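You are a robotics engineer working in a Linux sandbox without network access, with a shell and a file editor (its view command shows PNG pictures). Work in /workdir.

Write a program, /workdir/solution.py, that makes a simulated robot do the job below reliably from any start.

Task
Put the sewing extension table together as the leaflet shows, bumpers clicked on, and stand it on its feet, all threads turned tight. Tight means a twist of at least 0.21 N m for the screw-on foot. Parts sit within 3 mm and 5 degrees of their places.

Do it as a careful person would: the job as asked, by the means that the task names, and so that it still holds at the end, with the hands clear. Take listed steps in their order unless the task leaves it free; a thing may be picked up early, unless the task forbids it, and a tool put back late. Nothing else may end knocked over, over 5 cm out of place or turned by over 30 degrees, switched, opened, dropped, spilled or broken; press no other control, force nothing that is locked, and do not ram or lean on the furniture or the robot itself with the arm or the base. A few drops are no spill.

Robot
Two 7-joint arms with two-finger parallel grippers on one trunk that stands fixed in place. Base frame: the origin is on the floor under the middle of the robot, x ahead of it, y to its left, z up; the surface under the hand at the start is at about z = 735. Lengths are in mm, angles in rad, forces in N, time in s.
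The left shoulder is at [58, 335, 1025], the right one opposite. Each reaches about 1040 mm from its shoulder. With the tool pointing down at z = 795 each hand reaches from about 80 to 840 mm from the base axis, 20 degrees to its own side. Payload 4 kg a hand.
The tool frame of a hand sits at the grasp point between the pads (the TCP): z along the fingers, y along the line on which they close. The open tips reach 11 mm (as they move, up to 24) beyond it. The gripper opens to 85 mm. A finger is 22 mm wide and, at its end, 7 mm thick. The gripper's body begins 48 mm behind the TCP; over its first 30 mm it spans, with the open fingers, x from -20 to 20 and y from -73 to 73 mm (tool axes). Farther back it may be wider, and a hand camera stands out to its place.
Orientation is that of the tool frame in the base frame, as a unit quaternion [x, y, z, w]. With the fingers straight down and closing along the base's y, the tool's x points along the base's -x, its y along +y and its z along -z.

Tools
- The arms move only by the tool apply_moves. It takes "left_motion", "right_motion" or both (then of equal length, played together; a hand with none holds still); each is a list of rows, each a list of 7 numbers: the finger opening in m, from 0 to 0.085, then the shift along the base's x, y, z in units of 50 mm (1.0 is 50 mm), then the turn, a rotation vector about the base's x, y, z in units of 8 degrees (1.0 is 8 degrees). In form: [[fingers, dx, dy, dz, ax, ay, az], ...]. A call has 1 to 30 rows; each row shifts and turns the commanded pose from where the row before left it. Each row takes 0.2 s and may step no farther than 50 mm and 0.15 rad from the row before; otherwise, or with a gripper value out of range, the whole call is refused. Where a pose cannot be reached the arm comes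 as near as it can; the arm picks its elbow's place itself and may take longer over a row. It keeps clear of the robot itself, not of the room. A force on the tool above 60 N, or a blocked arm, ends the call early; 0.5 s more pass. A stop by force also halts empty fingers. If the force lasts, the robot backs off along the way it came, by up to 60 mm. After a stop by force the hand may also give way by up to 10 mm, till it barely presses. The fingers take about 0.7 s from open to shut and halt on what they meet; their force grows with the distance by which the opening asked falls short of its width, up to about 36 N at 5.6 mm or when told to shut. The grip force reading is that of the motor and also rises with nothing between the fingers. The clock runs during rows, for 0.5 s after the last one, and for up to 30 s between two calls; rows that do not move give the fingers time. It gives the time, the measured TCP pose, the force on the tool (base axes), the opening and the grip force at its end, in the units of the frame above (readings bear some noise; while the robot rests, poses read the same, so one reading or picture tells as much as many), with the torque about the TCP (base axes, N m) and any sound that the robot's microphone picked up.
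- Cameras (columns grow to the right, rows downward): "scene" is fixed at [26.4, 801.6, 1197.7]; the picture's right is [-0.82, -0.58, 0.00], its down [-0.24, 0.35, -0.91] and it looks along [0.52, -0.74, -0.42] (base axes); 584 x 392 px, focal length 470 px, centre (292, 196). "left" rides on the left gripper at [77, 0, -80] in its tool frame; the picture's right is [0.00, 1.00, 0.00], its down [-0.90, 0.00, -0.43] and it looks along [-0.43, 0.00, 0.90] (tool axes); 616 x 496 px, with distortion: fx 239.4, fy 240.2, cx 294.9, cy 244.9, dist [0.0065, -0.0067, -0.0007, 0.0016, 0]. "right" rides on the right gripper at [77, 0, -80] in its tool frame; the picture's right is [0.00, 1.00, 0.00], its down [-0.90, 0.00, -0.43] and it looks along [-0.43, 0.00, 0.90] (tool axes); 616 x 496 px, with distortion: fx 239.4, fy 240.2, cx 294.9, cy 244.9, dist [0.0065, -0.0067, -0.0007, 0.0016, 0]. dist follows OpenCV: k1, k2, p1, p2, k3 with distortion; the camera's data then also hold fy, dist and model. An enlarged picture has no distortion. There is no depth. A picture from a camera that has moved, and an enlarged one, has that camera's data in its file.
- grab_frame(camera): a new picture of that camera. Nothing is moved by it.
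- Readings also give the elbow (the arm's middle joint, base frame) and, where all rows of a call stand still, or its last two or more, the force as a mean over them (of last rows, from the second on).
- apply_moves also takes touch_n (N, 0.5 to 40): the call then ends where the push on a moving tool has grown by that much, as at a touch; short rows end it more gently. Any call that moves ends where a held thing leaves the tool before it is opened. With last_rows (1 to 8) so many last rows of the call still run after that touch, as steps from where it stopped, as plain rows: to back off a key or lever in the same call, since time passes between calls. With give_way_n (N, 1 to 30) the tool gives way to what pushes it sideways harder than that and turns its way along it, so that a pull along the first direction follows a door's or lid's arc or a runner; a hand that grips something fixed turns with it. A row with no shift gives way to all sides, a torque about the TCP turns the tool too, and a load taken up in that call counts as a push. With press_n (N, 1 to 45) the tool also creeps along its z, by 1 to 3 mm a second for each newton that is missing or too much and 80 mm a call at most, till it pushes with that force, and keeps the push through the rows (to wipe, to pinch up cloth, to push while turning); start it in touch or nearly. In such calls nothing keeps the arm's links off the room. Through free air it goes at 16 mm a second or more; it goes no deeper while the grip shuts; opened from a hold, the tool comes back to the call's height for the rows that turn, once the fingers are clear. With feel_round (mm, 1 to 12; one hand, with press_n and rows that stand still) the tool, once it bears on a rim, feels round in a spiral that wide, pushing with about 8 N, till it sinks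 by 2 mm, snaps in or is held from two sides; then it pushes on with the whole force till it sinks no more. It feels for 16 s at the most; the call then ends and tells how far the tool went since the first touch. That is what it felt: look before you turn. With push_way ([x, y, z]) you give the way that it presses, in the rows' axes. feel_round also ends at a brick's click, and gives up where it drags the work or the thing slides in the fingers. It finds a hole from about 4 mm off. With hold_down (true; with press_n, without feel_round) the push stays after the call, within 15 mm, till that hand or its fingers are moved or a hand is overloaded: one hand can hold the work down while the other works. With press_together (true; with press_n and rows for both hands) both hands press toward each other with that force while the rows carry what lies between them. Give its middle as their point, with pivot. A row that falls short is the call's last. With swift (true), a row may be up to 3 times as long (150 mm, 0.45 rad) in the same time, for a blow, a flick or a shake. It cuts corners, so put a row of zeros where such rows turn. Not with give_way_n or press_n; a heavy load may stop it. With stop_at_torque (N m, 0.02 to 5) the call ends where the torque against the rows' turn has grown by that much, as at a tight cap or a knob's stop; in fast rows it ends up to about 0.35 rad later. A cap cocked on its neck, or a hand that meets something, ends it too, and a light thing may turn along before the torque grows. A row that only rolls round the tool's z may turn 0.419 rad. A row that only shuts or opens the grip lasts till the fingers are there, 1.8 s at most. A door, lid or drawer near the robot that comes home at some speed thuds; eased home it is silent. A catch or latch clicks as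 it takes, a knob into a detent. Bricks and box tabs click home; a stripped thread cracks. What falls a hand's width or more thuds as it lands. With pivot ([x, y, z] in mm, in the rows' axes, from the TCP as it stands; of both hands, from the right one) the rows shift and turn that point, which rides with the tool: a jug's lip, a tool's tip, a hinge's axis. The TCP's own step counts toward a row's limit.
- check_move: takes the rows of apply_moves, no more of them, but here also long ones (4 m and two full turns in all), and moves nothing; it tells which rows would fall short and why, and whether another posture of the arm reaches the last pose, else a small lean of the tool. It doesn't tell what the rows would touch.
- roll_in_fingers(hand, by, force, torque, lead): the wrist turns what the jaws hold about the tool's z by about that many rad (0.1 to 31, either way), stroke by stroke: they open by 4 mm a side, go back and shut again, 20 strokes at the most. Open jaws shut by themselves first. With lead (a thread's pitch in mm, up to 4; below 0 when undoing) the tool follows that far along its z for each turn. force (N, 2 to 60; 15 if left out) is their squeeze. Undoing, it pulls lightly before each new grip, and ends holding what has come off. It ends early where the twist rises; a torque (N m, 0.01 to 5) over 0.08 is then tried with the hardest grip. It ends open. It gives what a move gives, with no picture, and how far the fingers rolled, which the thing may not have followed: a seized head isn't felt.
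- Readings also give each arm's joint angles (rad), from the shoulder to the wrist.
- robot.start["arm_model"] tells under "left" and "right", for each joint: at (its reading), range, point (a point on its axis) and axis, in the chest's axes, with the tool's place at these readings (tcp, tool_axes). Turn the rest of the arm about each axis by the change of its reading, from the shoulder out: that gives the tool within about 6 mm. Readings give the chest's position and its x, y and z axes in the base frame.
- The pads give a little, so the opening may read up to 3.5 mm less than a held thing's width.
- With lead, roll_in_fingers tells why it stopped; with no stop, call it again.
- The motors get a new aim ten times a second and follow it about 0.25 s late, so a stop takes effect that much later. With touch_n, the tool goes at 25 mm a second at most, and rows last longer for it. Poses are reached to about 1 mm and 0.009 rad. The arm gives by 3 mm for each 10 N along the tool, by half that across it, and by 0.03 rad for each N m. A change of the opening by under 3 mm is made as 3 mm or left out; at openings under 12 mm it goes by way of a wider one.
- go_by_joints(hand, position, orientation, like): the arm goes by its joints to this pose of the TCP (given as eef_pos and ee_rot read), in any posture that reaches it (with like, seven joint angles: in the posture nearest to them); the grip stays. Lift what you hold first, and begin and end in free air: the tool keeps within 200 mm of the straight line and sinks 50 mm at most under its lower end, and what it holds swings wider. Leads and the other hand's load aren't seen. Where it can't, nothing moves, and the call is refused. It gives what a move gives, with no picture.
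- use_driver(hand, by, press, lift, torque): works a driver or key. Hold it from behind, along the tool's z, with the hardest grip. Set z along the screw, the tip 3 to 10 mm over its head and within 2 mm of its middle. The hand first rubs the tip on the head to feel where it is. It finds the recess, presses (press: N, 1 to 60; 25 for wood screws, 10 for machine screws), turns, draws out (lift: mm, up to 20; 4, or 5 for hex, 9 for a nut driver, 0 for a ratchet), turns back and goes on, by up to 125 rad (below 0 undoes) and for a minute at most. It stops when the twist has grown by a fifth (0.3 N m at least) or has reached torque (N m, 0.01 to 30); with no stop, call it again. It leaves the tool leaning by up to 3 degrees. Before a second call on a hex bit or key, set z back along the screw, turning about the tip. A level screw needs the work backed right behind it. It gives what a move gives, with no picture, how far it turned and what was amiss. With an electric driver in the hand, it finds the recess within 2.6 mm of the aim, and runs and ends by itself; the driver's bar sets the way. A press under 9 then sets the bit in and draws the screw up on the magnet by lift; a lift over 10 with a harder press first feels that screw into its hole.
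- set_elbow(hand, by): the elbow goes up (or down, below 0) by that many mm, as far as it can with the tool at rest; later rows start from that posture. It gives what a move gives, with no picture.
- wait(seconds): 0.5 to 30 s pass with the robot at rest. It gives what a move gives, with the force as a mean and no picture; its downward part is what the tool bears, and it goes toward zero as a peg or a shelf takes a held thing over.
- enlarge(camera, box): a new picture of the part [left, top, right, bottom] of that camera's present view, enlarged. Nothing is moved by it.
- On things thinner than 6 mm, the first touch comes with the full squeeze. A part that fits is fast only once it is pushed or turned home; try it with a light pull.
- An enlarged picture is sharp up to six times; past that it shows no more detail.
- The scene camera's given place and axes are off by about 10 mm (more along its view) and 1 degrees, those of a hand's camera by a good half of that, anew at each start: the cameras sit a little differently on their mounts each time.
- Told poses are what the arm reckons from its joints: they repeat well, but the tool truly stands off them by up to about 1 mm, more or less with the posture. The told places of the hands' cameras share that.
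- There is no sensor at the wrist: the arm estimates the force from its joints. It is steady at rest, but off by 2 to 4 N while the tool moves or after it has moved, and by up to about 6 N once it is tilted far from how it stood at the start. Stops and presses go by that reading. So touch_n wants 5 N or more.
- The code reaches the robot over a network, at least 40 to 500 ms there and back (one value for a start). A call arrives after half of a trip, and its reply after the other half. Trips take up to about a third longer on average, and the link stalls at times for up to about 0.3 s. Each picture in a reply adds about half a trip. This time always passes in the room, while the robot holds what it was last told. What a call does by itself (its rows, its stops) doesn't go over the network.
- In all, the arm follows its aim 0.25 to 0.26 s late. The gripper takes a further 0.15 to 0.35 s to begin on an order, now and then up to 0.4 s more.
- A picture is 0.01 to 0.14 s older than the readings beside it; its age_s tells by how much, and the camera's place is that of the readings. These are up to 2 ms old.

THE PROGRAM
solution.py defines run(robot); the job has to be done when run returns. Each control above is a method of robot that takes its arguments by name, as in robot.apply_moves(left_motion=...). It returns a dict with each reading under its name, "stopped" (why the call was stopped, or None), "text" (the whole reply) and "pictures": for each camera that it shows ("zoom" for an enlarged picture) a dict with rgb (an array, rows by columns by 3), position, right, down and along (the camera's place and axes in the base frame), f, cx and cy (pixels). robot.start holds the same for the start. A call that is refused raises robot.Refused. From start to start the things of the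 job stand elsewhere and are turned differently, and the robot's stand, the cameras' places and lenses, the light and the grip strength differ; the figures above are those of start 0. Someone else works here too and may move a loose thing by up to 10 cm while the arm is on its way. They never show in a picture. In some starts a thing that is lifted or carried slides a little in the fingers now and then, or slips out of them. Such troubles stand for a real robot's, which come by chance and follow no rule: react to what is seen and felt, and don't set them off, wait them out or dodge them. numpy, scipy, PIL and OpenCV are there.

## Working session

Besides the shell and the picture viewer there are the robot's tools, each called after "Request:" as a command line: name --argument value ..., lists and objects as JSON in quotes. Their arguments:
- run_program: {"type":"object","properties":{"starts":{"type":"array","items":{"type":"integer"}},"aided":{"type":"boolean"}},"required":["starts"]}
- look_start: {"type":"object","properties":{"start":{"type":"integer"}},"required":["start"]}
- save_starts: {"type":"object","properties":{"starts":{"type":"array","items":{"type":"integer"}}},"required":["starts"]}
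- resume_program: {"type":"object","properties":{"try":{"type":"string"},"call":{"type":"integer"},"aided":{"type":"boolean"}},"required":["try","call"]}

Start 0 reads:
t: 0.0
left_eef_pos: [512.1, 266.5, 1024.0]
left_ee_rot: [0.0, 1.0, 0.0, 0.0]
left_ft_force: [0.0, 0.0, 0.0]
left_torque: [0.0, 0.0, 0.0]
left_opening: 85.2
left_grip_force: 0.0
left_joint angles: [-0.314, 0.464, -0.707, 1.447, 0.302, 1.342, 2.735]
left_elbow: [233.1, 393.9, 1402.9]
right_eef_pos: [531.0, -113.9, 1017.6]
right_ee_rot: [-0.001, 1.0, 0.001, 0.0]
right_ft_force: [0.0, 0.0, 0.0]
right_torque: [0.0, 0.0, 0.0]
right_opening: 85.2
right_grip_force: 0.0
right_joint angles: [0.162, 0.571, -0.48, 1.237, 0.255, 1.393, 2.524]
right_elbow: [283.0, -300.1, 1381.1]
chest position: [0.0, -0.1, 1024.8]
chest axes: [[1.0, 0.0004, 0.0], [-0.0004, 1.0, 0.0], [0.0, 0.0, 1.0]]
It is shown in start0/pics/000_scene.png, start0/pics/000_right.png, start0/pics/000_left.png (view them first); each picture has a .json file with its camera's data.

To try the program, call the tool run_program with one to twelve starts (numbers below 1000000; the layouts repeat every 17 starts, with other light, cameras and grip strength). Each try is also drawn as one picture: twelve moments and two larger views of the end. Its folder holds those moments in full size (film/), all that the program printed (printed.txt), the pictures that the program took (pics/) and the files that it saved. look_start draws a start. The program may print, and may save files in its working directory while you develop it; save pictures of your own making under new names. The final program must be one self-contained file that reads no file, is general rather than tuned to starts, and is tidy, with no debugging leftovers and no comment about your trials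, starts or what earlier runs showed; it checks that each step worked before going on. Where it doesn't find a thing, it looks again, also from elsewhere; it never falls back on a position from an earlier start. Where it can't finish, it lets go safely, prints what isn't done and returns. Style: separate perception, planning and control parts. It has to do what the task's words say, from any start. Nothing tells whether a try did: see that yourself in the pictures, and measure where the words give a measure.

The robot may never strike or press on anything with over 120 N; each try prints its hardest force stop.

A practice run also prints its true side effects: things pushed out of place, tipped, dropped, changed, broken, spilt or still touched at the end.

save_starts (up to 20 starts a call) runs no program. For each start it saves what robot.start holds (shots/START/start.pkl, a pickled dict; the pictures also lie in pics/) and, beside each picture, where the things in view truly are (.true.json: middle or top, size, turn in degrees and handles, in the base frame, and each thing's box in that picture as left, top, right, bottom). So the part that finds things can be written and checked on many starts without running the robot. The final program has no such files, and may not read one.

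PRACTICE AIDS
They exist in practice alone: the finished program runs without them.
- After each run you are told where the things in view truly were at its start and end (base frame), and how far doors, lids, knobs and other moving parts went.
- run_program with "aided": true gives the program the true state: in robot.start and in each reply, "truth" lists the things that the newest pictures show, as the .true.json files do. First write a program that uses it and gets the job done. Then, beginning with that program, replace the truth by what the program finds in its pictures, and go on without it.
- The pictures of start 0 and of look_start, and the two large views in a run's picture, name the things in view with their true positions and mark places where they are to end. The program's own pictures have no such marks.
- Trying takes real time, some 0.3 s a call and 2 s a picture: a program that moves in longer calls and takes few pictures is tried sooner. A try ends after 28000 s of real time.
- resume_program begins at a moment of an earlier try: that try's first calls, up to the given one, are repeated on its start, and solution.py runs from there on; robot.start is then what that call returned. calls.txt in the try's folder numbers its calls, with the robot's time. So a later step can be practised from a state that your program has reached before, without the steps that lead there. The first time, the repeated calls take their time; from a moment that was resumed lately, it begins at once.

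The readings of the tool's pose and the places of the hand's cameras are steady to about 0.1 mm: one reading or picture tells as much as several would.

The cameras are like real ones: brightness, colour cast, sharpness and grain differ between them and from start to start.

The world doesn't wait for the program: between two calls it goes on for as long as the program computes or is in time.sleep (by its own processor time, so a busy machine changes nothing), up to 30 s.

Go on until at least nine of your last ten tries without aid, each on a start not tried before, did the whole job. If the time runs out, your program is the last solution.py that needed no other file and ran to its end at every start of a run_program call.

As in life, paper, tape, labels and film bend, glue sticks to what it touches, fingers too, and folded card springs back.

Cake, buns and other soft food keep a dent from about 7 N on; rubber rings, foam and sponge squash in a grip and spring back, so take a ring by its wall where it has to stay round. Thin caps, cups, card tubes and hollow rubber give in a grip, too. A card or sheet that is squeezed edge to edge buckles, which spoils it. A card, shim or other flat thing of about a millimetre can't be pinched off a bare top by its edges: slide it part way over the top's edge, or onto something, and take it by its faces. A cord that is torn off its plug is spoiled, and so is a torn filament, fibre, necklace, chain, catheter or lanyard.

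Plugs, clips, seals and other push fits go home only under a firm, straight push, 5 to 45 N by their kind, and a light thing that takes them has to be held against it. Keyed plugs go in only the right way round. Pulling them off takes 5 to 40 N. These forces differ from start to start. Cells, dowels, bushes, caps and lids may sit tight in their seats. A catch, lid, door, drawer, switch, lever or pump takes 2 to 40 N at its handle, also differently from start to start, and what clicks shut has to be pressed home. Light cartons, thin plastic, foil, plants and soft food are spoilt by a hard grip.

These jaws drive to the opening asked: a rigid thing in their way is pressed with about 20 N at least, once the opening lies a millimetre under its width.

```bash
cd /workdir; ls -laR . | head -50; cat start0/pics/*.json; nproc; free -g; python3 -V; pip list 2>/dev/null
```

```text
.:
total 16
drwxr-xr-x  4 agent agent 4096 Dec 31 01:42 .
drwxr-xr-x 22 root  root  4096 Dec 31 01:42 ..
drwxr-xr-x  2 agent agent 4096 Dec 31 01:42 pics
drwxr-xr-x  3 agent agent 4096 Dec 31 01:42 start0

./pics:
total 8
drwxr-xr-x 2 agent agent 4096 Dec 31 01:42 .
drwxr-xr-x 4 agent agent 4096 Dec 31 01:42 ..

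./start0:
total 12
drwxr-xr-x 3 agent agent 4096 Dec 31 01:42 .
drwxr-xr-x 4 agent agent 4096 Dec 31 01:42 ..
drwxr-xr-x 2 agent agent 4096 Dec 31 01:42 pics

./start0/pics:
total 1004
drwxr-xr-x 2 agent agent   4096 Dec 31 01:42 .
drwxr-xr-x 3 agent agent   4096 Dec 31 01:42 ..
-rw-r--r-- 1 agent agent    265 Jan  1  1970 000_left.json
-rw-r--r-- 1 agent agent 335726 Jan  1  1970 000_left.png
-rw-r--r-- 1 agent agent    273 Jan  1  1970 000_right.json
-rw-r--r-- 1 agent agent 357065 Jan  1  1970 000_right.png
-rw-r--r-- 1 agent agent    195 Jan  1  1970 000_scene.json
-rw-r--r-- 1 agent agent 308954 Jan  1  1970 000_scene.png
{"position": [435.4, 266.9, 1104.6], "right": [-0.0001, 1.0, -0.0], "down": [0.9024, 0.0001, 0.431], "along": [0.431, -0.0, -0.9024], "f": 239.4, "cx": 294.9, "cy": 244.9, "fy": 240.2, "dist": [0.0065, -0.0067, -0.0007, 0.0016, 0], "model": "radial", "age_s": 0.04}{"position": [453.3, -113.8, 1096.6], "right": [-0.0019, 1.0, 0.0021], "down": [0.9021, 0.0008, 0.4315], "along": [0.4315, 0.0027, -0.9021], "f": 239.4, "cx": 294.9, "cy": 244.9, "fy": 240.2, "dist": [0.0065, -0.0067, -0.0007, 0.0016, 0], "model": "radial", "age_s": 0.019}{"position": [26.4, 801.6, 1197.7], "right": [-0.8157, -0.5785, 0.0], "down": [-0.245, 0.3454, -0.9059], "along": [0.5241, -0.7389, -0.4235], "f": 470.3, "cx": 292.0, "cy": 196.0, "age_s": 0.035}2
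               total        used        free      shared  buff/cache   available
Mem:               3           0           3           0           0           3
Swap:              0           0           0
Python 3.13.15
```

View /workdir/start0/pics/000_scene.png

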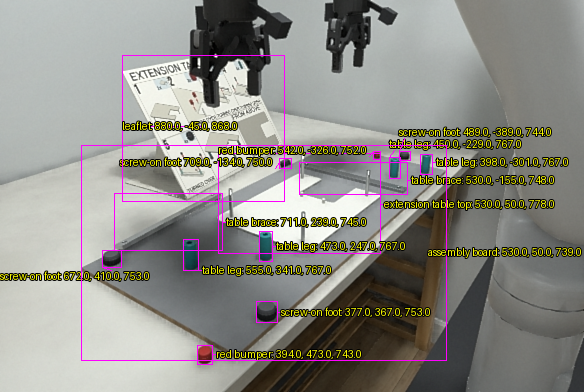

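View /workdir/start0/pics/000_right.png

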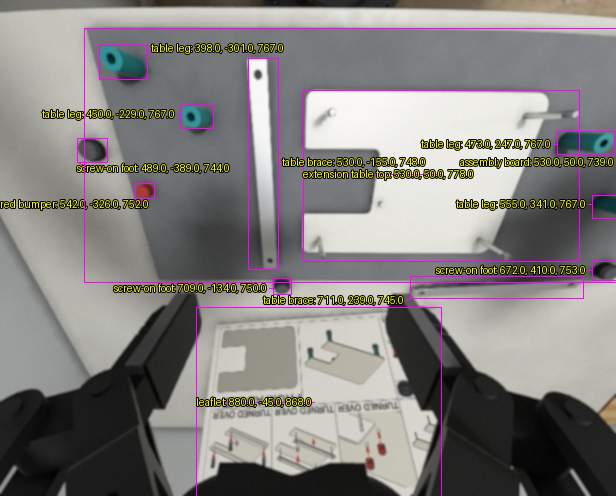

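View /workdir/start0/pics/000_left.png

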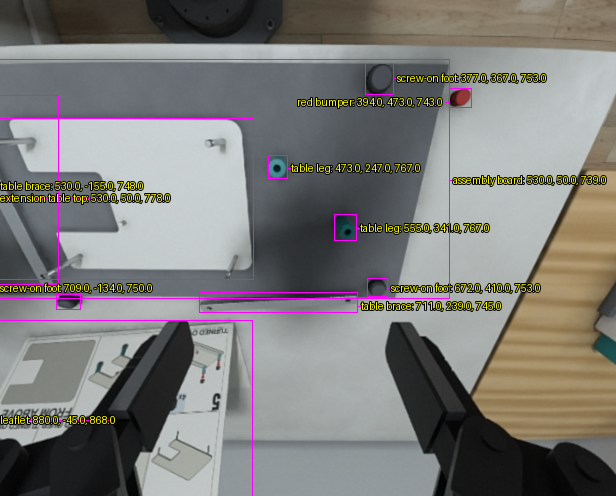

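Request:
save_starts --starts '[0,1,2,3,4,5,6,7,8,9,10,11,12,13,14,15,16]'

```text
shots/0: start.pkl, pics/000_scene.true.json, pics/000_right.true.json, pics/000_left.true.json
shots/1: start.pkl, pics/000_scene.true.json, pics/000_right.true.json, pics/000_left.true.json
shots/2: start.pkl, pics/000_scene.true.json, pics/000_right.true.json, pics/000_left.true.json
shots/3: start.pkl, pics/000_scene.true.json, pics/000_right.true.json, pics/000_left.true.json
shots/4: start.pkl, pics/000_scene.true.json, pics/000_right.true.json, pics/000_left.true.json
shots/5: start.pkl, pics/000_scene.true.json, pics/000_right.true.json, pics/000_left.true.json
shots/6: start.pkl, pics/000_scene.true.json, pics/000_right.true.json, pics/000_left.true.json
shots/7: start.pkl, pics/000_scene.true.json, pics/000_right.true.json, pics/000_left.true.json
shots/8: start.pkl, pics/000_scene.true.json, pics/000_right.true.json, pics/000_left.true.json
shots/9: start.pkl, pics/000_scene.true.json, pics/000_right.true.json, pics/000_left.true.json
shots/10: start.pkl, pics/000_scene.true.json, pics/000_right.true.json, pics/000_left.true.json
shots/11: start.pkl, pics/000_scene.true.json, pics/000_right.true.json, pics/000_left.true.json
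shots/12: start.pkl, pics/000_scene.true.json, pics/000_right.true.json, pics/000_left.true.json
shots/13: start.pkl, pics/000_scene.true.json, pics/000_right.true.json, pics/000_left.true.json
shots/14: start.pkl, pics/000_scene.true.json, pics/000_right.true.json, pics/000_left.true.json
shots/15: start.pkl, pics/000_scene.true.json, pics/000_right.true.json, pics/000_left.true.json
shots/16: start.pkl, pics/000_scene.true.json, pics/000_right.true.json, pics/000_left.true.json
```

```bash
cd /workdir; ls -R shots | head -30; python3 -c "
import numpy, scipy, PIL, cv2; print(numpy.__version__, scipy.__version__, PIL.__version__, cv2.__version__)"; python3 -c "import matplotlib; print(matplotlib.__version__)"; python3 -c "import sklearn"; python3 -c "import torch"; which gcc g++ cc
```

```text
shots:
0
1
10
11
12
13
14
15
16
2
3
4
5
6
7
8
9

shots/0:
pics
start.pkl

shots/0/pics:
000_left.json
000_left.png
000_left.true.json
000_right.json
000_right.png
000_right.true.json
2.3.5 1.16.1 12.3.0 4.12.0Traceback (most recent call last):
  File "<string>", line 1, in <module>
    import matplotlib; print(matplotlib.__version__)
    ^^^^^^^^^^^^^^^^^
ModuleNotFoundError: No module named 'matplotlib'
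Traceback (most recent call last):
  File "<string>", line 1, in <module>
    import sklearn
ModuleNotFoundError: No module named 'sklearn'
Traceback (most recent call last):
  File "<string>", line 1, in <module>
    import torch
ModuleNotFoundError: No module named 'torch'
which: no gcc in (/usr/local/sbin:/usr/local/bin:/usr/sbin:/usr/bin:/sbin:/bin)
which: no g++ in (/usr/local/sbin:/usr/local/bin:/usr/sbin:/usr/bin:/sbin:/bin)
which: no cc in (/usr/local/sbin:/usr/local/bin:/usr/sbin:/usr/bin:/sbin:/bin)
```

```bash
cd /workdir; cat shots/0/pics/000_scene.true.json; echo; python3 -c "
import pickle
d=pickle.load(open('shots/0/start.pkl','rb'))
for k,v in d.items():
    if k=='pictures':
        for c,p in v.items(): print(c,{a:(b if a!='rgb' else b.shape) for a,b in p.items()})
    else: print(k,repr(v))
"
```

```text
{"time_s": 0.0, "things": [{"name": "extension table top", "centre": [530.0, 50.0, 778.0], "size": [300.0, 220.0, 67.0], "yaw": -90.0, "tilt": 0, "foot_top_z": [744.0, 811.0], "box": [218, 153, 380, 253]}, {"name": "table brace", "centre": [711.0, 239.0, 745.0], "size": [280.0, 22.0, 8.0], "yaw": -84.0, "tilt": 15, "foot_top_z": [735.0, 756.0], "box": [114, 193, 222, 250]}, {"name": "table brace", "centre": [530.0, -155.0, 748.0], "size": [280.0, 22.0, 8.0], "yaw": 1.0, "tilt": 0, "foot_top_z": [744.0, 752.0], "box": [299, 162, 407, 194]}, {"name": "table leg", "centre": [555.0, 341.0, 767.0], "size": [22.0, 22.0, 46.0], "yaw": 58.0, "tilt": 0, "foot_top_z": [744.0, 790.0], "box": [183, 239, 198, 270]}, {"name": "table leg", "centre": [450.0, -229.0, 767.0], "size": [22.0, 22.0, 46.0], "yaw": -110.0, "tilt": 0, "foot_top_z": [744.0, 790.0], "box": [389, 157, 400, 178]}, {"name": "table leg", "centre": [473.0, 247.0, 767.0], "size": [22.0, 22.0, 46.0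], "yaw": 11.0, "tilt": 0, "foot_top_z": [744.0, 790.0], "box": [259, 231, 272, 261]}, {"name": "table leg", "centre": [398.0, -301.0, 767.0], "size": [22.0, 22.0, 46.0], "yaw": 149.0, "tilt": 0, "foot_top_z": [744.0, 790.0], "box": [420, 154, 432, 174]}, {"name": "red bumper", "centre": [394.0, 473.0, 743.0], "size": [18.0, 18.0, 16.0], "yaw": 176.0, "tilt": 0, "foot_top_z": [735.0, 751.0], "box": [197, 345, 212, 364]}, {"name": "red bumper", "centre": [542.0, -326.0, 752.0], "size": [18.0, 18.0, 16.0], "yaw": 128.0, "tilt": 0, "foot_top_z": [744.0, 760.0], "box": [373, 151, 380, 159]}, {"name": "screw-on foot", "centre": [377.0, 367.0, 753.0], "size": [29.0, 29.0, 18.0], "yaw": 148.0, "tilt": 0, "foot_top_z": [744.0, 762.0], "box": [256, 301, 277, 322]}, {"name": "screw-on foot", "centre": [489.0, -389.0, 744.0], "size": [29.0, 29.0, 18.0], "yaw": 76.0, "tilt": 0, "foot_top_z": [735.0, 753.0], "box": [399, 151, 410, 160]}, {"name": "screw-on foot", "centre": [672.0, 410.0, 753.0], "size": [29.0, 29.0, 18.0], "yaw": 88.0, "tilt": 0, "foot_top_z": [744.0, 762.0], "box": [102, 250, 121, 267]}, {"name": "screw-on foot", "centre": [709.0, -134.0, 750.0], "size": [29.0, 29.0, 18.0], "yaw": 46.0, "tilt": 27, "foot_top_z": [732.0, 767.0], "box": [279, 158, 291, 168]}, {"name": "assembly board", "centre": [530.0, 50.0, 739.0], "size": [800.0, 340.0, 9.0], "yaw": -90.0, "tilt": 0, "foot_top_z": [735.0, 744.0], "box": [81, 145, 446, 360]}, {"name": "leaflet", "centre": [880.0, -45.0, 868.0], "size": [420.0, 193.0, 265.0], "yaw": -84.0, "tilt": 0, "foot_top_z": [735.0, 1000.0], "box": [122, 55, 284, 201]}]}
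stopped None
text 't: 0.0\nleft_eef_pos: [512.1, 266.5, 1024.0]\nleft_ee_rot: [0.0, 1.0, 0.0, 0.0]\nleft_ft_force: [0.0, 0.0, 0.0]\nleft_torque: [0.0, 0.0, 0.0]\nleft_opening: 85.2\nleft_grip_force: 0.0\nleft_joint angles: [-0.314, 0.464, -0.707, 1.447, 0.302, 1.342, 2.735]\nleft_elbow: [233.1, 393.9, 1402.9]\nright_eef_pos: [531.0, -113.9, 1017.6]\nright_ee_rot: [-0.001, 1.0, 0.001, 0.0]\nright_ft_force: [0.0, 0.0, 0.0]\nright_torque: [0.0, 0.0, 0.0]\nright_opening: 85.2\nright_grip_force: 0.0\nright_joint angles: [0.162, 0.571, -0.48, 1.237, 0.255, 1.393, 2.524]\nright_elbow: [283.0, -300.1, 1381.1]\nchest position: [0.0, -0.1, 1024.8]\nchest axes: [[1.0, 0.0004, 0.0], [-0.0004, 1.0, 0.0], [0.0, 0.0, 1.0]]'
t 0.0
left_eef_pos [512.1, 266.5, 1024.0]
left_ee_rot [0.0, 1.0, 0.0, 0.0]
left_ft_force [0.0, 0.0, 0.0]
left_torque [0.0, 0.0, 0.0]
left_opening 85.2
left_grip_force 0.0
left_joint angles [-0.314, 0.464, -0.707, 1.447, 0.302, 1.342, 2.735]
left_elbow [233.1, 393.9, 1402.9]
right_eef_pos [531.0, -113.9, 1017.6]
right_ee_rot [-0.001, 1.0, 0.001, 0.0]
right_ft_force [0.0, 0.0, 0.0]
right_torque [0.0, 0.0, 0.0]
right_opening 85.2
right_grip_force 0.0
right_joint angles [0.162, 0.571, -0.48, 1.237, 0.255, 1.393, 2.524]
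right_elbow [283.0, -300.1, 1381.1]
chest position [0.0, -0.1, 1024.8]
chest axes [[1.0, 0.0004, 0.0], [-0.0004, 1.0, 0.0], [0.0, 0.0, 1.0]]
scene {'position': array([  26.4,  801.6, 1197.7]), 'right': array([-0.8157, -0.5785,  0.    ]), 'down': array([-0.245 ,  0.3454, -0.9059]), 'along': array([ 0.5241, -0.7389, -0.4235]), 'f': 470.3, 'cx': 292.0, 'cy': 196.0, 'age_s': 0.035, 'rgb': (392, 584, 3)}
right {'position': array([ 453.3, -113.8, 1096.6]), 'right': array([-0.0019,  1.    ,  0.0021]), 'down': array([9.021e-01, 8.000e-04, 4.315e-01]), 'along': array([ 0.4315,  0.0027, -0.9021]), 'f': 239.4, 'cx': 294.9, 'cy': 244.9, 'fy': 240.2, 'dist': array([ 0.0065, -0.0067, -0.0007,  0.0016,  0.    ]), 'model': 'radial', 'age_s': 0.019, 'rgb': (496, 616, 3)}
left {'position': array([ 435.4,  266.9, 1104.6]), 'right': array([-1.e-04,  1.e+00, -0.e+00]), 'down': array([9.024e-01, 1.000e-04, 4.310e-01]), 'along': array([ 0.431 , -0.    , -0.9024]), 'f': 239.4, 'cx': 294.9, 'cy': 244.9, 'fy': 240.2, 'dist': array([ 0.0065, -0.0067, -0.0007,  0.0016,  0.    ]), 'model': 'radial', 'age_s': 0.04, 'rgb': (496, 616, 3)}
arm_model {'left': {'at': [-0.31486, 0.46373, -0.70599, 1.44618, 0.30229, 1.34216, 2.73441], 'range': [[-3.05433, 3.05433], [-2.19911, 2.19911], [-3.05433, 3.05433], [0.03491, 2.53073], [-3.05433, 3.05433], [-2.04204, 2.04204], [-3.05433, 3.05433]], 'point': [[60.0, 330.0, -128.4], [58.3, 335.1, 0.0], [145.9, 370.3, 188.2], [233.3, 393.7, 378.2], [417.7, 307.6, 332.8], [512.4, 266.5, 308.7], [512.3, 266.3, 141.3]], 'axis': [[0.0, 0.0, -1.0], [-0.3097, 0.9508, 0.0], [0.4254, 0.1386, 0.8944], [0.316, 0.9033, -0.2902], [0.8943, -0.3857, -0.2267], [0.396, 0.9183, -0.0004], [-0.0002, -0.0003, -1.0]], 'slides': [False, False, False, False, False, False, False], 'tcp': [512.3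, 266.3, -0.8], 'tool_axes': [[-1.0, -0.0001, 0.0002], [-0.0001, 1.0, -0.0003], [-0.0002, -0.0003, -1.0]]}, 'right': {'at': [0.16179, 0.56985, -0.47962, 1.23674, 0.25482, 1.39242, 2.5234], 'range': [[-3.05433, 3.05433], [-2.19911, 2.19911], [-3.05433, 3.05433], [0.03491, 2.53073], [-3.05433, 3.05433], [-2.04204, 2.04204], [-3.05433, 3.05433]], 'point': [[60.0, -330.0, -128.4], [60.9, -335.3, 0.0], [173.9, -323.3, 177.1], [282.6, -299.9, 355.9], [446.1, -175.4, 320.7], [530.9, -114.6, 302.1], [530.9, -114.2, 134.6]], 'axis': [[0.0, 0.0, 1.0], [-0.1611, 0.9869, 0.0], [-0.5325, -0.0869, -0.842], [-0.5264, 0.813, 0.249], [-0.8008, -0.5724, 0.1761], [-0.5814, 0.8136, 0.0009], [-0.0006, -0.0016, 1.0]], 'slides': [False, False, False, False, False, False, False], 'tcp': [530.9, -113.9, -7.4], 'tool_axes': [[-1.0, -0.0022, -0.0006], [-0.0022, 1.0, 0.0016], [0.0006, 0.0016, -1.0]]}}
```

```bash
cd /workdir; mkdir -p tools view; cat > tools/montage.py <<'E'
import sys,cv2,numpy as np
def montage(ims,cols,out,labels=None,scale=1.0):
    ims=[cv2.imread(i) if isinstance(i,str) else i for i in ims]
    if scale!=1: ims=[cv2.resize(i,None,fx=scale,fy=scale,interpolation=cv2.INTER_AREA if scale<1 else cv2.INTER_CUBIC) for i in ims]
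    h=max(i.shape[0] for i in ims);w=max(i.shape[1] for i in ims)
    rows=(len(ims)+cols-1)//cols
    M=np.zeros((rows*h,cols*w,3),np.uint8)
    for k,i in enumerate(ims):
        if i.ndim==2: i=cv2.cvtColor(i,cv2.COLOR_GRAY2BGR)
        r,c=divmod(k,cols)
        M[r*h:r*h+i.shape[0],c*w:c*w+i.shape[1]]=i
        if labels: cv2.putText(M,str(labels[k]),(c*w+4,r*h+16),cv2.FONT_HERSHEY_SIMPLEX,0.55,(0,255,255),1,cv2.LINE_AA)
    cv2.imwrite(out,M)
if __name__=='__main__':
    out=sys.argv[1];cols=int(sys.argv[2]);sc=float(sys.argv[3]);f=sys.argv[4:]
    montage(f,cols,out,[x[-28:] for x in f],sc)
E
python3 tools/montage.py view/m.png 3 1.0 shots/{0,1,2,3,4,5,6,7,8}/pics/000_scene.png;python3 tools/montage.py view/m2.png 3 1.0 shots/{9,10,11,12,13,14,15,16}/pics/000_scene.png
```

```text
(no output)
```

View /workdir/view/m.png

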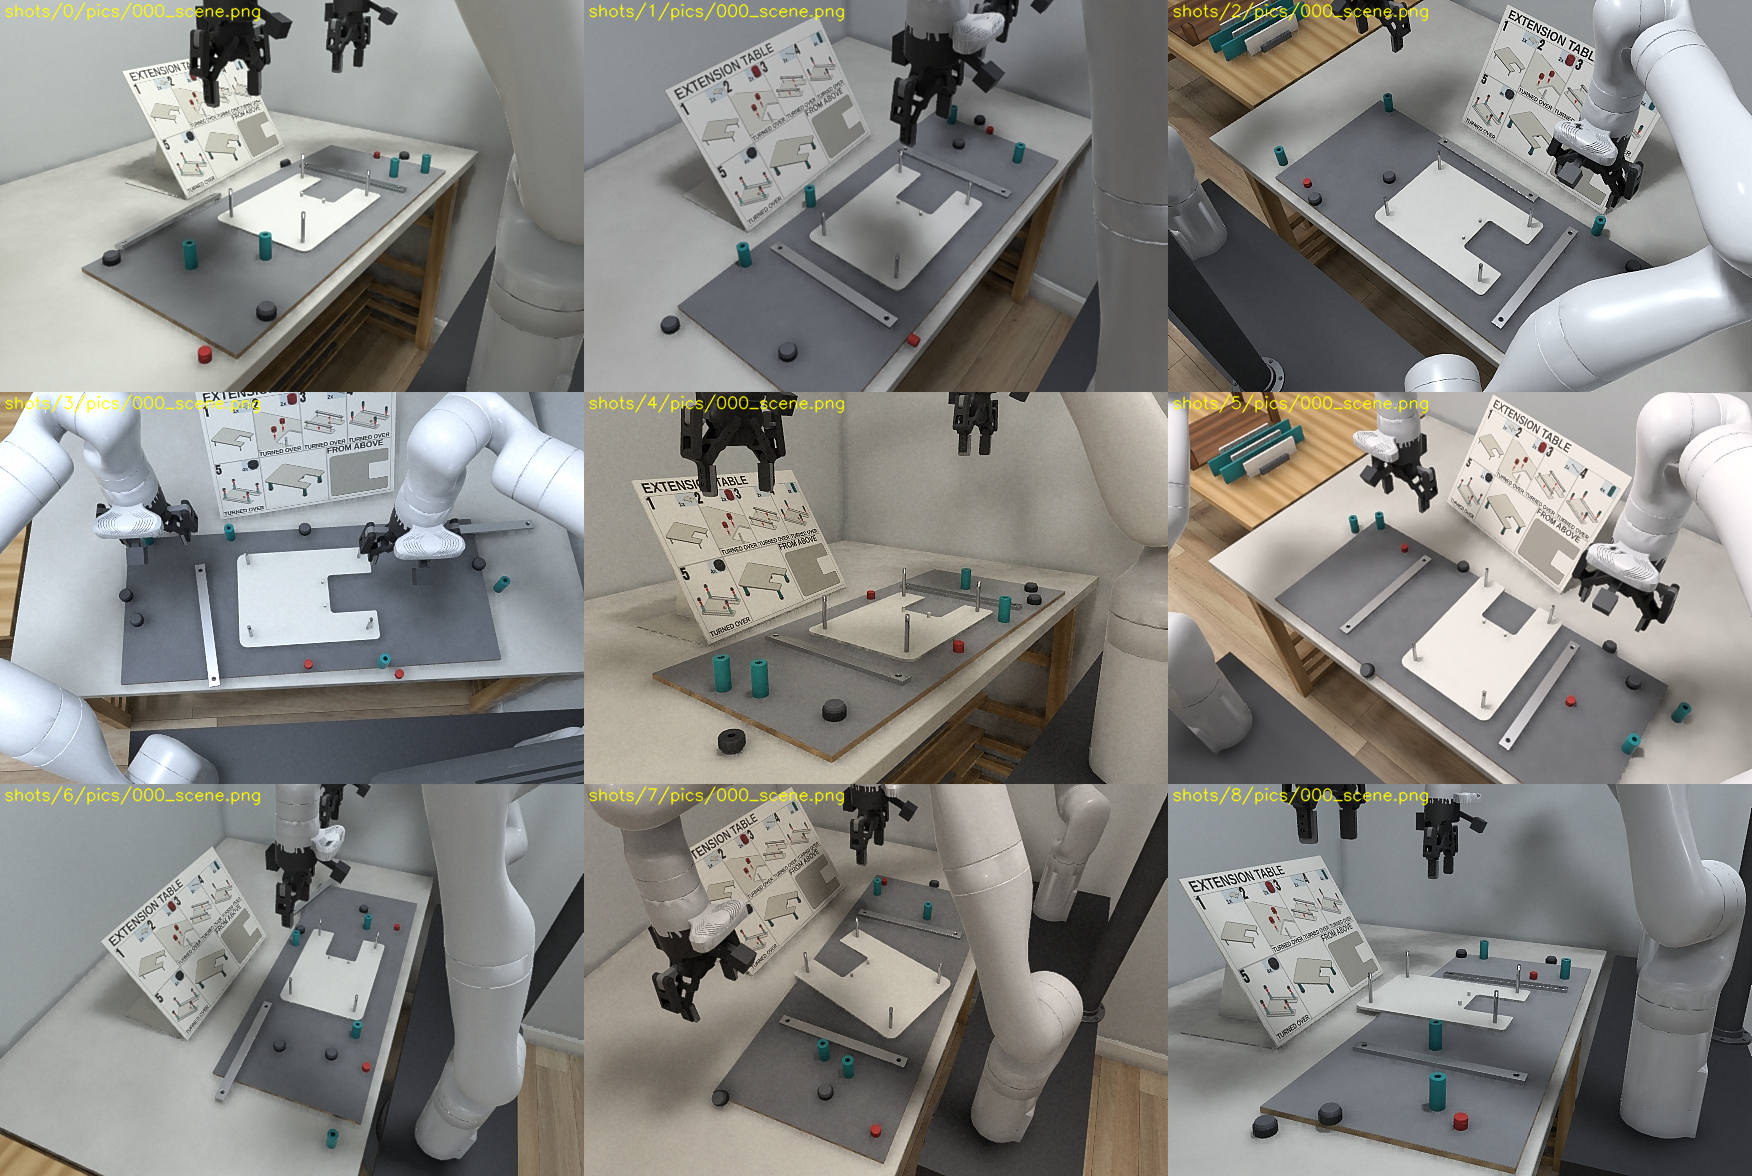

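View /workdir/view/m2.png

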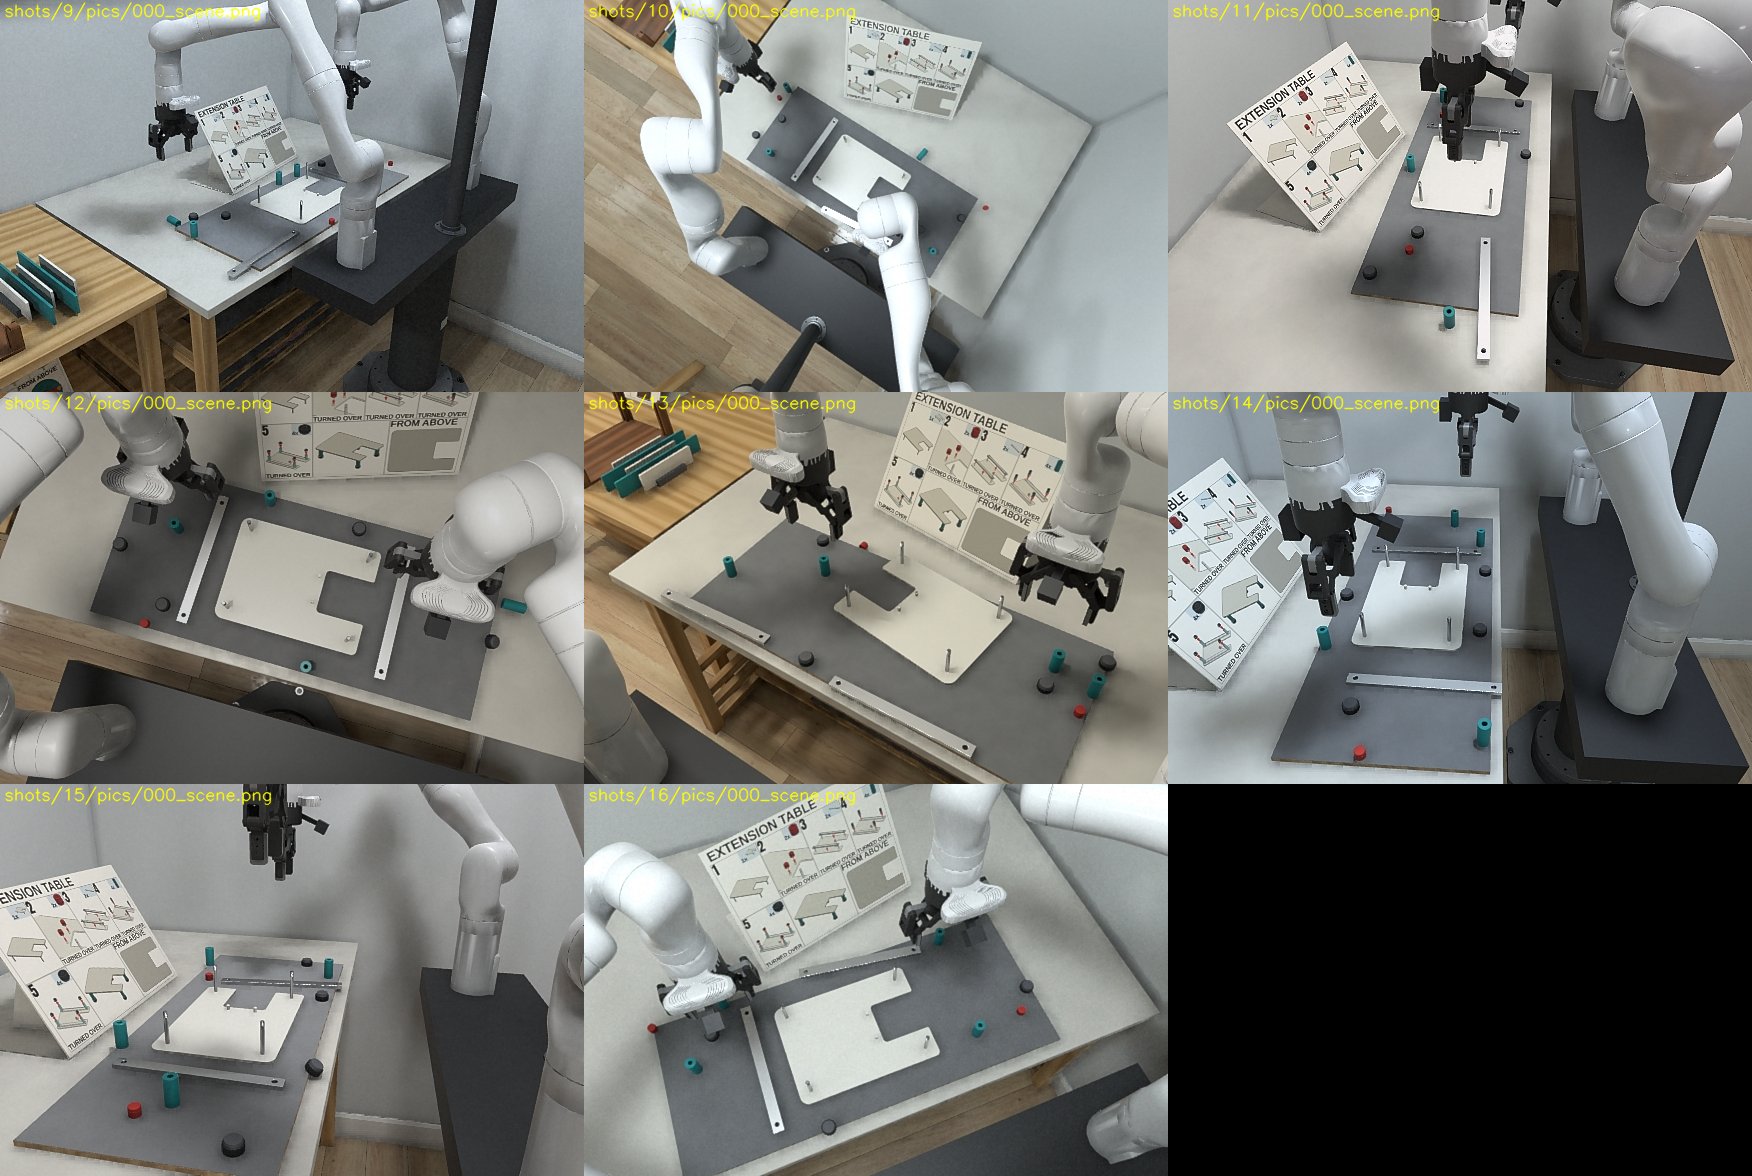

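```bash
cd /workdir; cat > tools/truth.py <<'E'
import json,glob,pickle
def truth(s):
    seen=[]
    for c in ('scene','left','right'):
        try: d=json.load(open(f'/workdir/shots/{s}/pics/000_{c}.true.json'))
        except FileNotFoundError: continue
        for t in d['things']:
            if not any(t['name']==u['name'] and t.get('centre')==u.get('centre') for u in seen): seen.append(t)
    return sorted(seen,key=lambda t:t['name'])
if __name__=='__main__':
    import sys
    for s in sys.argv[1:]:
        d=pickle.load(open(f'/workdir/shots/{s}/start.pkl','rb'))
        print('==',s,d['left_eef_pos'],d['right_eef_pos'],d['chest position'])
        for t in truth(s):
            ex={k:v for k,v in t.items() if k not in('name','centre','size','yaw','tilt','foot_top_z','box')}
            print('  ',t['name'][-9:],[int(x) for x in t['centre']],[int(x) for x in t['size']] if s=='0' or t['name'] in('assembly board','extension table top') else '',int(t['yaw']),t['tilt'] or '',[int(x) for x in t['foot_top_z']],ex or '')
E
python3 tools/truth.py 0 1 2 3 4 5 6 7 8 9 10 11 12 13 14 15 16
```

```text
== 0 [512.1, 266.5, 1024.0] [531.0, -113.9, 1017.6] [0.0, -0.1, 1024.8]
   bly board [530, 50, 739] [800, 340, 9] -90  [735, 744] 
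   table top [530, 50, 778] [300, 220, 67] -90  [744, 811] 
   leaflet [880, -45, 868] [420, 193, 265] -84  [735, 1000] 
   ed bumper [394, 473, 743] [18, 18, 16] 176  [735, 751] 
   ed bumper [542, -326, 752] [18, 18, 16] 128  [744, 760] 
   w-on foot [377, 367, 753] [29, 29, 18] 148  [744, 762] 
   w-on foot [489, -389, 744] [29, 29, 18] 76  [735, 753] 
   w-on foot [672, 410, 753] [29, 29, 18] 88  [744, 762] 
   w-on foot [709, -134, 750] [29, 29, 18] 46 27 [732, 767] 
   ble brace [711, 239, 745] [280, 22, 8] -84 15 [735, 756] 
   ble brace [530, -155, 748] [280, 22, 8] 1  [744, 752] 
   table leg [555, 341, 767] [22, 22, 46] 58  [744, 790] 
   table leg [450, -229, 767] [22, 22, 46] -110  [744, 790] 
   table leg [473, 247, 767] [22, 22, 46] 11  [744, 790] 
   table leg [398, -301, 767] [22, 22, 46] 149  [744, 790] 
== 1 [434.1, 151.4, 1061.8] [507.3, -194.1, 1036.4] [0.1, -0.1, 1025.0]
   bly board [533, 55, 739] [800, 340, 9] -91  [735, 744] 
   table top [533, 55, 778] [300, 220, 67] -91  [744, 811] 
   ed bumper [354, 267, 744]  -89 90 [734, 754] 
   ed bumper [537, -344, 752]  -131  [744, 760] 
   w-on foot [494, 407, 753]  62  [744, 762] 
   w-on foot [569, -246, 753]  109  [744, 762] 
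   w-on foot [686, 483, 744]  23  [735, 753] 
   w-on foot [585, -383, 744]  -177  [735, 753] 
   ble brace [535, 259, 748]  -2  [744, 752] 
   ble brace [531, -150, 748]  0  [744, 752] 
   table leg [703, 125, 767]  151  [744, 790] 
   table leg [433, -278, 767]  67  [744, 790] 
   table leg [687, 317, 767]  141  [744, 790] 
   table leg [636, -327, 767]  124  [744, 790] 
== 2 [501.0, 209.4, 1054.7] [462.9, -285.8, 1021.3] [0.1, 0.1, 1024.8]
   bly board [430, -50, 739] [800, 340, 9] -90  [735, 744] 
   table top [430, -50, 778] [300, 220, 67] -90  [744, 811] 
   leaflet [758, -74, 868]  -93  [735, 1000] 
   ed bumper [292, 273, 752]  -132  [744, 760] 
   ed bumper [317, -428, 752]  174  [744, 760] 
   w-on foot [422, 145, 753]  109  [744, 762] 
   w-on foot [567, -394, 753]  50  [744, 762] 
   w-on foot [273, 226, 753]  -80  [744, 762] 
   w-on foot [387, -366, 753]  71  [744, 762] 
   ble brace [587, -6, 748]  -91  [744, 752] 
   ble brace [430, -255, 748]  1  [744, 752] 
   table leg [304, 376, 758]  -38  [735, 781] 
   table leg [471, -488, 758]  -122  [735, 781] 
   table leg [588, 306, 767]  47  [744, 790] 
   table leg [597, -292, 767]  -89  [744, 790] 
== 3 [420.4, 344.6, 1073.4] [373.0, -52.4, 1067.0] [0.0, -0.0, 1024.8]
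   bly board [436, 92, 739] [800, 340, 9] -89  [735, 744] 
   table top [436, 92, 778] [300, 220, 67] -89  [744, 811] 
   ed bumper [280, 97, 752]  -67  [744, 760] 
   ed bumper [252, -92, 743]  153  [735, 751] 
   w-on foot [396, 461, 753]  150  [744, 762] 
   w-on foot [600, 86, 753]  73  [744, 762] 
   w-on foot [455, 488, 753]  6  [744, 762] 
   w-on foot [492, -300, 753]  -141  [744, 762] 
   ble brace [383, 310, 748]  -173  [744, 752] 
   ble brace [583, -311, 748]  -86 4 [735, 760] 
   table leg [589, 446, 767]  101  [744, 790] 
   table leg [437, -339, 758]  -83  [735, 781] 
   table leg [591, 258, 767]  15  [744, 790] 
   table leg [275, -58, 767]  156  [744, 790] 
== 4 [549.0, 411.2, 1010.1] [452.2, -84.7, 1051.7] [0.0, -0.1, 1024.7]
   bly board [490, 94, 739] [800, 340, 9] -91  [735, 744] 
   table top [490, 94, 778] [300, 220, 67] -91  [744, 811] 
   leaflet [816, 168, 868]  -84  [735, 1000] 
   ed bumper [349, 158, 752]  -144  [744, 760] 
   ed bumper [630, 7, 752]  -172  [744, 760] 
   w-on foot [434, 541, 744]  73 180 [735, 753] 
   w-on foot [338, -167, 753]  -115  [744, 762] 
   w-on foot [378, 431, 753]  -134  [744, 762] 
   w-on foot [375, -255, 753]  101  [744, 762] 
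   ble brace [494, 299, 748]  -2  [744, 752] 
   ble brace [486, -111, 748]  0  [744, 752] 
   table leg [545, 463, 767]  -78  [744, 790] 
   table leg [346, -24, 767]  142  [744, 790] 
   table leg [492, 445, 767]  -37  [744, 790] 
   table leg [502, -184, 767]  139  [744, 790] 
== 5 [553.7, 294.3, 986.4] [519.0, -161.0, 1025.0] [-0.0, -0.0, 1024.8]
   bly board [480, 100, 739] [800, 340, 9] -90  [735, 744] 
   table top [506, 54, 778] [300, 220, 67] 0  [744, 811] 
   leaflet [865, 176, 868]  -103  [735, 1000] 
   ed bumper [606, 367, 752]  176  [744, 760] 
   ed bumper [494, -160, 752]  -148  [744, 760] 
   w-on foot [647, 216, 753]  -103  [744, 762] 
   w-on foot [608, -240, 753]  -73  [744, 762] 
   w-on foot [303, 201, 750]  109 34 [732, 768] 
   w-on foot [658, -164, 750]  -128 28 [732, 767] 
   ble brace [480, 305, 748]  -1  [744, 752] 
   ble brace [480, -105, 748]  1  [744, 752] 
   table leg [586, 521, 758]  -70  [735, 781] 
   table leg [478, -289, 767]  -128  [744, 790] 
   table leg [630, 470, 767]  -4  [744, 790] 
   table leg [599, -339, 758]  -100  [735, 781] 
== 6 [439.6, 135.0, 1062.0] [502.3, -293.7, 1035.2] [-0.1, 0.1, 1024.7]
   bly board [385, -36, 739] [800, 340, 9] -89  [735, 744] 
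   table top [385, -36, 778] [300, 220, 67] -89  [744, 811] 
   leaflet [732, 95, 868]  -93  [735, 1000] 
   ed bumper [231, 235, 752]  68  [744, 760] 
   ed bumper [261, -279, 752]  -137  [744, 760] 
   w-on foot [434, 251, 753]  28  [744, 762] 
   w-on foot [534, -162, 753]  155  [744, 762] 
   w-on foot [314, 229, 753]  60  [744, 762] 
   w-on foot [379, -333, 753]  127  [744, 762] 
   ble brace [507, 279, 748]  92  [744, 752] 
   ble brace [550, -365, 748]  74  [744, 752] 
   table leg [277, 155, 767]  33  [744, 790] 
   table leg [526, -102, 767]  175  [744, 790] 
   table leg [255, 418, 758]  -65  [735, 781] 
   table leg [349, -250, 767]  4  [744, 790] 
== 7 [511.8, 443.0, 985.9] [458.7, -30.0, 993.4] [-0.0, 0.1, 1024.7]
   bly board [389, 85, 739] [800, 340, 9] -89  [735, 744] 
   table top [400, 101, 778] [300, 220, 67] -18  [744, 811] 
   leaflet [742, -22, 868]  -95  [735, 1000] 
   ed bumper [246, 441, 752]  127  [744, 760] 
   ed bumper [525, -273, 752]  42  [744, 760] 
   w-on foot [531, 494, 750]  91 33 [735, 766] 
   w-on foot [388, -325, 749]  29 24 [733, 765] 
   w-on foot [360, 408, 753]  14  [744, 762] 
   w-on foot [266, -232, 753]  116  [744, 762] 
   ble brace [387, 290, 748]  0  [744, 752] 
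   ble brace [392, -120, 748]  2  [744, 752] 
   table leg [400, 336, 767]  28  [744, 790] 
   table leg [523, -219, 767]  67  [744, 790] 
   table leg [340, 353, 767]  74  [744, 790] 
   table leg [358, -167, 767]  -173  [744, 790] 
== 8 [493.2, 388.1, 1084.8] [533.0, -104.5, 980.7] [0.0, 0.0, 1024.8]
   bly board [379, 99, 739] [800, 340, 9] -90  [735, 744] 
   table top [460, 43, 778] [300, 220, 67] 180  [744, 811] 
   leaflet [746, 136, 868]  -87  [735, 1000] 
   ed bumper [289, 447, 752]  85  [744, 760] 
   ed bumper [326, -165, 752]  63  [744, 760] 
   w-on foot [446, 492, 753]  87  [744, 762] 
   w-on foot [536, -268, 753]  -61  [744, 762] 
   w-on foot [513, 532, 744]  119  [735, 753] 
   w-on foot [314, -335, 744]  29  [735, 753] 
   ble brace [378, 304, 748]  -1  [744, 752] 
   ble brace [380, -106, 748]  1  [744, 752] 
   table leg [333, 416, 767]  5  [744, 790] 
   table leg [478, -276, 767]  2  [744, 790] 
   table leg [400, 253, 767]  46  [744, 790] 
   table leg [260, -199, 767]  -3  [744, 790] 
== 9 [536.6, 527.4, 979.1] [376.0, -24.2, 1014.7] [0.2, 0.1, 1024.9]
   bly board [391, 140, 739] [800, 340, 9] -88  [735, 744] 
   table top [391, 140, 778] [300, 220, 67] -88  [744, 811] 
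   leaflet [720, 74, 868]  -81  [735, 1000] 
   ed bumper [221, 215, 752]  74  [744, 760] 
   ed bumper [346, -321, 743]  16  [735, 751] 
   w-on foot [548, 473, 753]  -87  [744, 762] 
   w-on foot [333, -207, 753]  67  [744, 762] 
   w-on foot [482, 402, 753]  64  [744, 762] 
   w-on foot [525, -125, 753]  -96  [744, 762] 
   hort slat [535, 906, 765]  0  [740, 790] 
   ble brace [253, 468, 748]  -86  [744, 752] 
   ble brace [397, -65, 748]  3  [744, 752] 
   table leg [466, 538, 767]  48  [744, 790] 
   table leg [530, 109, 767]  155  [744, 790] 
   table leg [580, 522, 745]  87 90 [731, 760] 
   table leg [529, 14, 767]  180  [744, 790] 
== 10 [530.2, 534.4, 1003.3] [376.3, -0.8, 1030.0] [-0.1, -0.0, 1024.7]
   bly board [480, 150, 739] [800, 340, 9] -90  [735, 744] 
   table top [480, 150, 778] [300, 220, 67] -90  [744, 811] 
   ed bumper [573, 582, 743]  -90  [735, 751] 
   ed bumper [636, -289, 743]  42  [735, 751] 
   w-on foot [406, 573, 744]  13  [735, 753] 
   w-on foot [439, -129, 753]  67  [744, 762] 
   w-on foot [509, 523, 753]  -29  [744, 762] 
   w-on foot [554, -231, 753]  45  [744, 762] 
   ble brace [480, 355, 748]  -1  [744, 752] 
   ble brace [327, 71, 748]  -84  [744, 752] 
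   table leg [618, 572, 758]  107  [735, 781] 
   table leg [679, 11, 745]  -98 90 [731, 760] 
   table leg [378, 478, 767]  -119  [744, 790] 
   table leg [396, -201, 767]  -126  [744, 790] 
== 11 [425.7, 338.6, 1079.9] [372.4, -51.3, 1069.5] [-0.0, -0.1, 1024.8]
   bly board [470, 39, 739] [800, 340, 9] -89  [735, 744] 
   table top [470, 39, 778] [300, 220, 67] -89  [744, 811] 
   ed bumper [543, 322, 752]  9  [744, 760] 
   ed bumper [577, -218, 752]  -128  [744, 760] 
   w-on foot [609, 394, 753]  41  [744, 762] 
   w-on foot [345, -325, 753]  -164  [744, 762] 
   w-on foot [537, 269, 753]  64  [744, 762] 
   w-on foot [309, -60, 753]  -87  [744, 762] 
   ble brace [367, 399, 748]  96  [744, 752] 
   ble brace [473, -166, 748]  2  [744, 752] 
   table leg [425, 473, 758]  161  [735, 781] 
   table leg [580, -349, 767]  -156  [744, 790] 
   table leg [609, 50, 767]  -78  [744, 790] 
   table leg [593, -309, 767]  91  [744, 790] 
== 12 [483.7, 247.2, 1052.5] [434.7, -149.7, 1081.0] [-0.0, 0.1, 1024.9]
   bly board [434, 51, 739] [800, 340, 9] -91  [735, 744] 
   table top [434, 51, 778] [300, 220, 67] -91  [744, 811] 
   leaflet [786, 13, 868]  -73  [735, 1000] 
   ed bumper [274, 331, 752]  -91  [744, 760] 
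   ed bumper [477, -193, 752]  -116  [744, 760] 
   w-on foot [321, 307, 753]  113  [744, 762] 
   w-on foot [581, -41, 753]  -24  [744, 762] 
   w-on foot [419, 433, 753]  32  [744, 762] 
   w-on foot [423, -355, 750]  61 37 [732, 769] 
   ble brace [436, 256, 748]  -2  [744, 752] 
   ble brace [432, -154, 748]  0  [744, 752] 
   table leg [484, 326, 767]  66  [744, 790] 
   table leg [276, -8, 767]  -102  [744, 790] 
   table leg [591, 154, 767]  -68  [744, 790] 
   table leg [507, -383, 745]  -1 90 [731, 760] 
== 13 [478.5, 257.2, 992.7] [521.7, -151.5, 983.0] [-0.2, 0.2, 1024.7]
   bly board [530, 150, 739] [800, 340, 9] -90  [735, 744] 
   table top [596, 105, 778] [300, 220, 67] 81  [744, 811] 
   ed bumper [709, 325, 744]  88 90 [734, 754] 
   ed bumper [533, -237, 752]  24  [744, 760] 
   w-on foot [377, 232, 753]  -136  [744, 762] 
   w-on foot [660, -247, 753]  98  [744, 762] 
   w-on foot [669, 412, 753]  76  [744, 762] 
   w-on foot [554, -169, 753]  81  [744, 762] 
   ble brace [367, 467, 748]  -87  [744, 752] 
   ble brace [368, 23, 748]  92  [744, 752] 
   table leg [589, 345, 767]  168  [744, 790] 
   table leg [586, -245, 767]  60  [744, 790] 
   table leg [479, 522, 767]  -98  [744, 790] 
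   table leg [603, -169, 767]  80  [744, 790] 
== 14 [535.2, 389.6, 996.5] [376.5, -2.3, 1029.6] [-0.2, 0.1, 1024.5]
   bly board [480, 100, 739] [800, 340, 9] -90  [735, 744] 
   table top [480, 100, 778] [300, 220, 67] -90  [744, 811] 
   leaflet [875, 158, 868]  -93  [735, 1000] 
   ed bumper [512, 487, 752]  -47  [744, 760] 
   ed bumper [622, -329, 743]  -61  [735, 751] 
   w-on foot [335, 192, 753]  78  [744, 762] 
   w-on foot [635, 96, 753]  -48  [744, 762] 
   w-on foot [549, 399, 753]  35  [744, 762] 
   w-on foot [328, -20, 753]  28  [744, 762] 
   ble brace [431, 339, 748]  179  [744, 752] 
   ble brace [480, -105, 748]  1  [744, 752] 
   table leg [322, 448, 767]  -123  [744, 790] 
   table leg [418, -248, 767]  34  [744, 790] 
   table leg [636, 254, 767]  67  [744, 790] 
   table leg [343, -148, 767]  53  [744, 790] 
== 15 [433.2, 154.1, 1087.5] [498.8, -299.0, 995.3] [0.0, -0.1, 1024.8]
   bly board [541, -38, 739] [800, 340, 9] -91  [735, 744] 
   table top [541, -38, 778] [300, 220, 67] -91  [744, 811] 
   ed bumper [590, 281, 752]  98  [744, 760] 
   ed bumper [668, -245, 752]  105  [744, 760] 
   w-on foot [366, 113, 750]  113 32 [732, 768] 
   w-on foot [391, -182, 753]  32  [744, 762] 
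   w-on foot [438, 323, 753]  70  [744, 762] 
   w-on foot [458, -403, 753]  -52  [744, 762] 
   ble brace [544, 167, 748]  -2  [744, 752] 
   ble brace [494, -249, 748]  7  [744, 752] 
   table leg [551, 246, 767]  177  [744, 790] 
   table leg [703, -351, 767]  -152  [744, 790] 
   table leg [705, 102, 767]  35  [744, 790] 
   table leg [393, -324, 767]  23  [744, 790] 
== 16 [474.1, 265.6, 1001.6] [446.1, -112.4, 1045.4] [0.1, -0.1, 1024.8]
   bly board [439, 57, 739] [800, 340, 9] -90  [735, 744] 
   table top [439, 57, 778] [300, 220, 67] -90  [744, 811] 
   leaflet [797, 16, 868]  -76  [735, 1000] 
   ed bumper [605, 454, 752]  59  [744, 760] 
   ed bumper [352, -293, 752]  -118  [744, 760] 
   w-on foot [545, 340, 753]  144  [744, 762] 
   w-on foot [614, -307, 750]  28 33 [732, 768] 
   w-on foot [273, 173, 753]  36  [744, 762] 
   w-on foot [399, -332, 753]  136  [744, 762] 
   ble brace [440, 262, 748]  -1  [744, 752] 
   ble brace [596, -14, 748]  -98  [744, 752] 
   table leg [484, 387, 767]  -40  [744, 790] 
   table leg [578, -201, 767]  -172  [744, 790] 
   table leg [605, 301, 767]  -115  [744, 790] 
   table leg [344, -182, 767]  -120  [744, 790] 
```

```bash
cd /workdir; cat > solution.py <<'E'
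import numpy as np, os, sys, time
from scipy.spatial.transform import Rotation as Rot
def run(robot):
    print(os.getcwd(), os.listdir('.'), sys.version, os.cpu_count())
    print([m for m in dir(robot) if not m.startswith('_')])
    r=robot.enlarge(camera='scene',box=[40,70,280,260])
    print(r['text'])
    print({k:v for k,v in r['pictures']['zoom'].items() if k!='rgb'}, r['pictures']['zoom']['rgb'].shape)
    for box in ([50,80,170,170],[130,80,250,170],[60,150,180,250],[150,140,270,230]):
        r=robot.enlarge(camera='scene',box=box)
    r=robot.apply_moves(left_motion=[[0.085,0,1,0,0,0,0]]*2)
    print(r['text']); print(r.keys(), r['pictures'].keys())
    r=robot.grab_frame(camera='left')
    print(r['text']); print(r.keys(), r['pictures'].keys())
    r=robot.enlarge(camera='left',box=[100,100,200,200])
    print(r['text']); print(r.keys(), r['pictures'].keys())
    print({k:v for k,v in r['pictures']['zoom'].items() if k!='rgb'}, r['pictures']['zoom']['rgb'].shape)
    r=robot.check_move(left_motion=[[0.085,0,1,0,0,0,0]]*2)
    print(r)
    r=robot.check_move(left_motion=[[0.085,20,1,0,0,0,0]]*2)
    print(r)
    r=robot.wait(seconds=0.5)
    print(r)
E
```

```text
(no output)
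```

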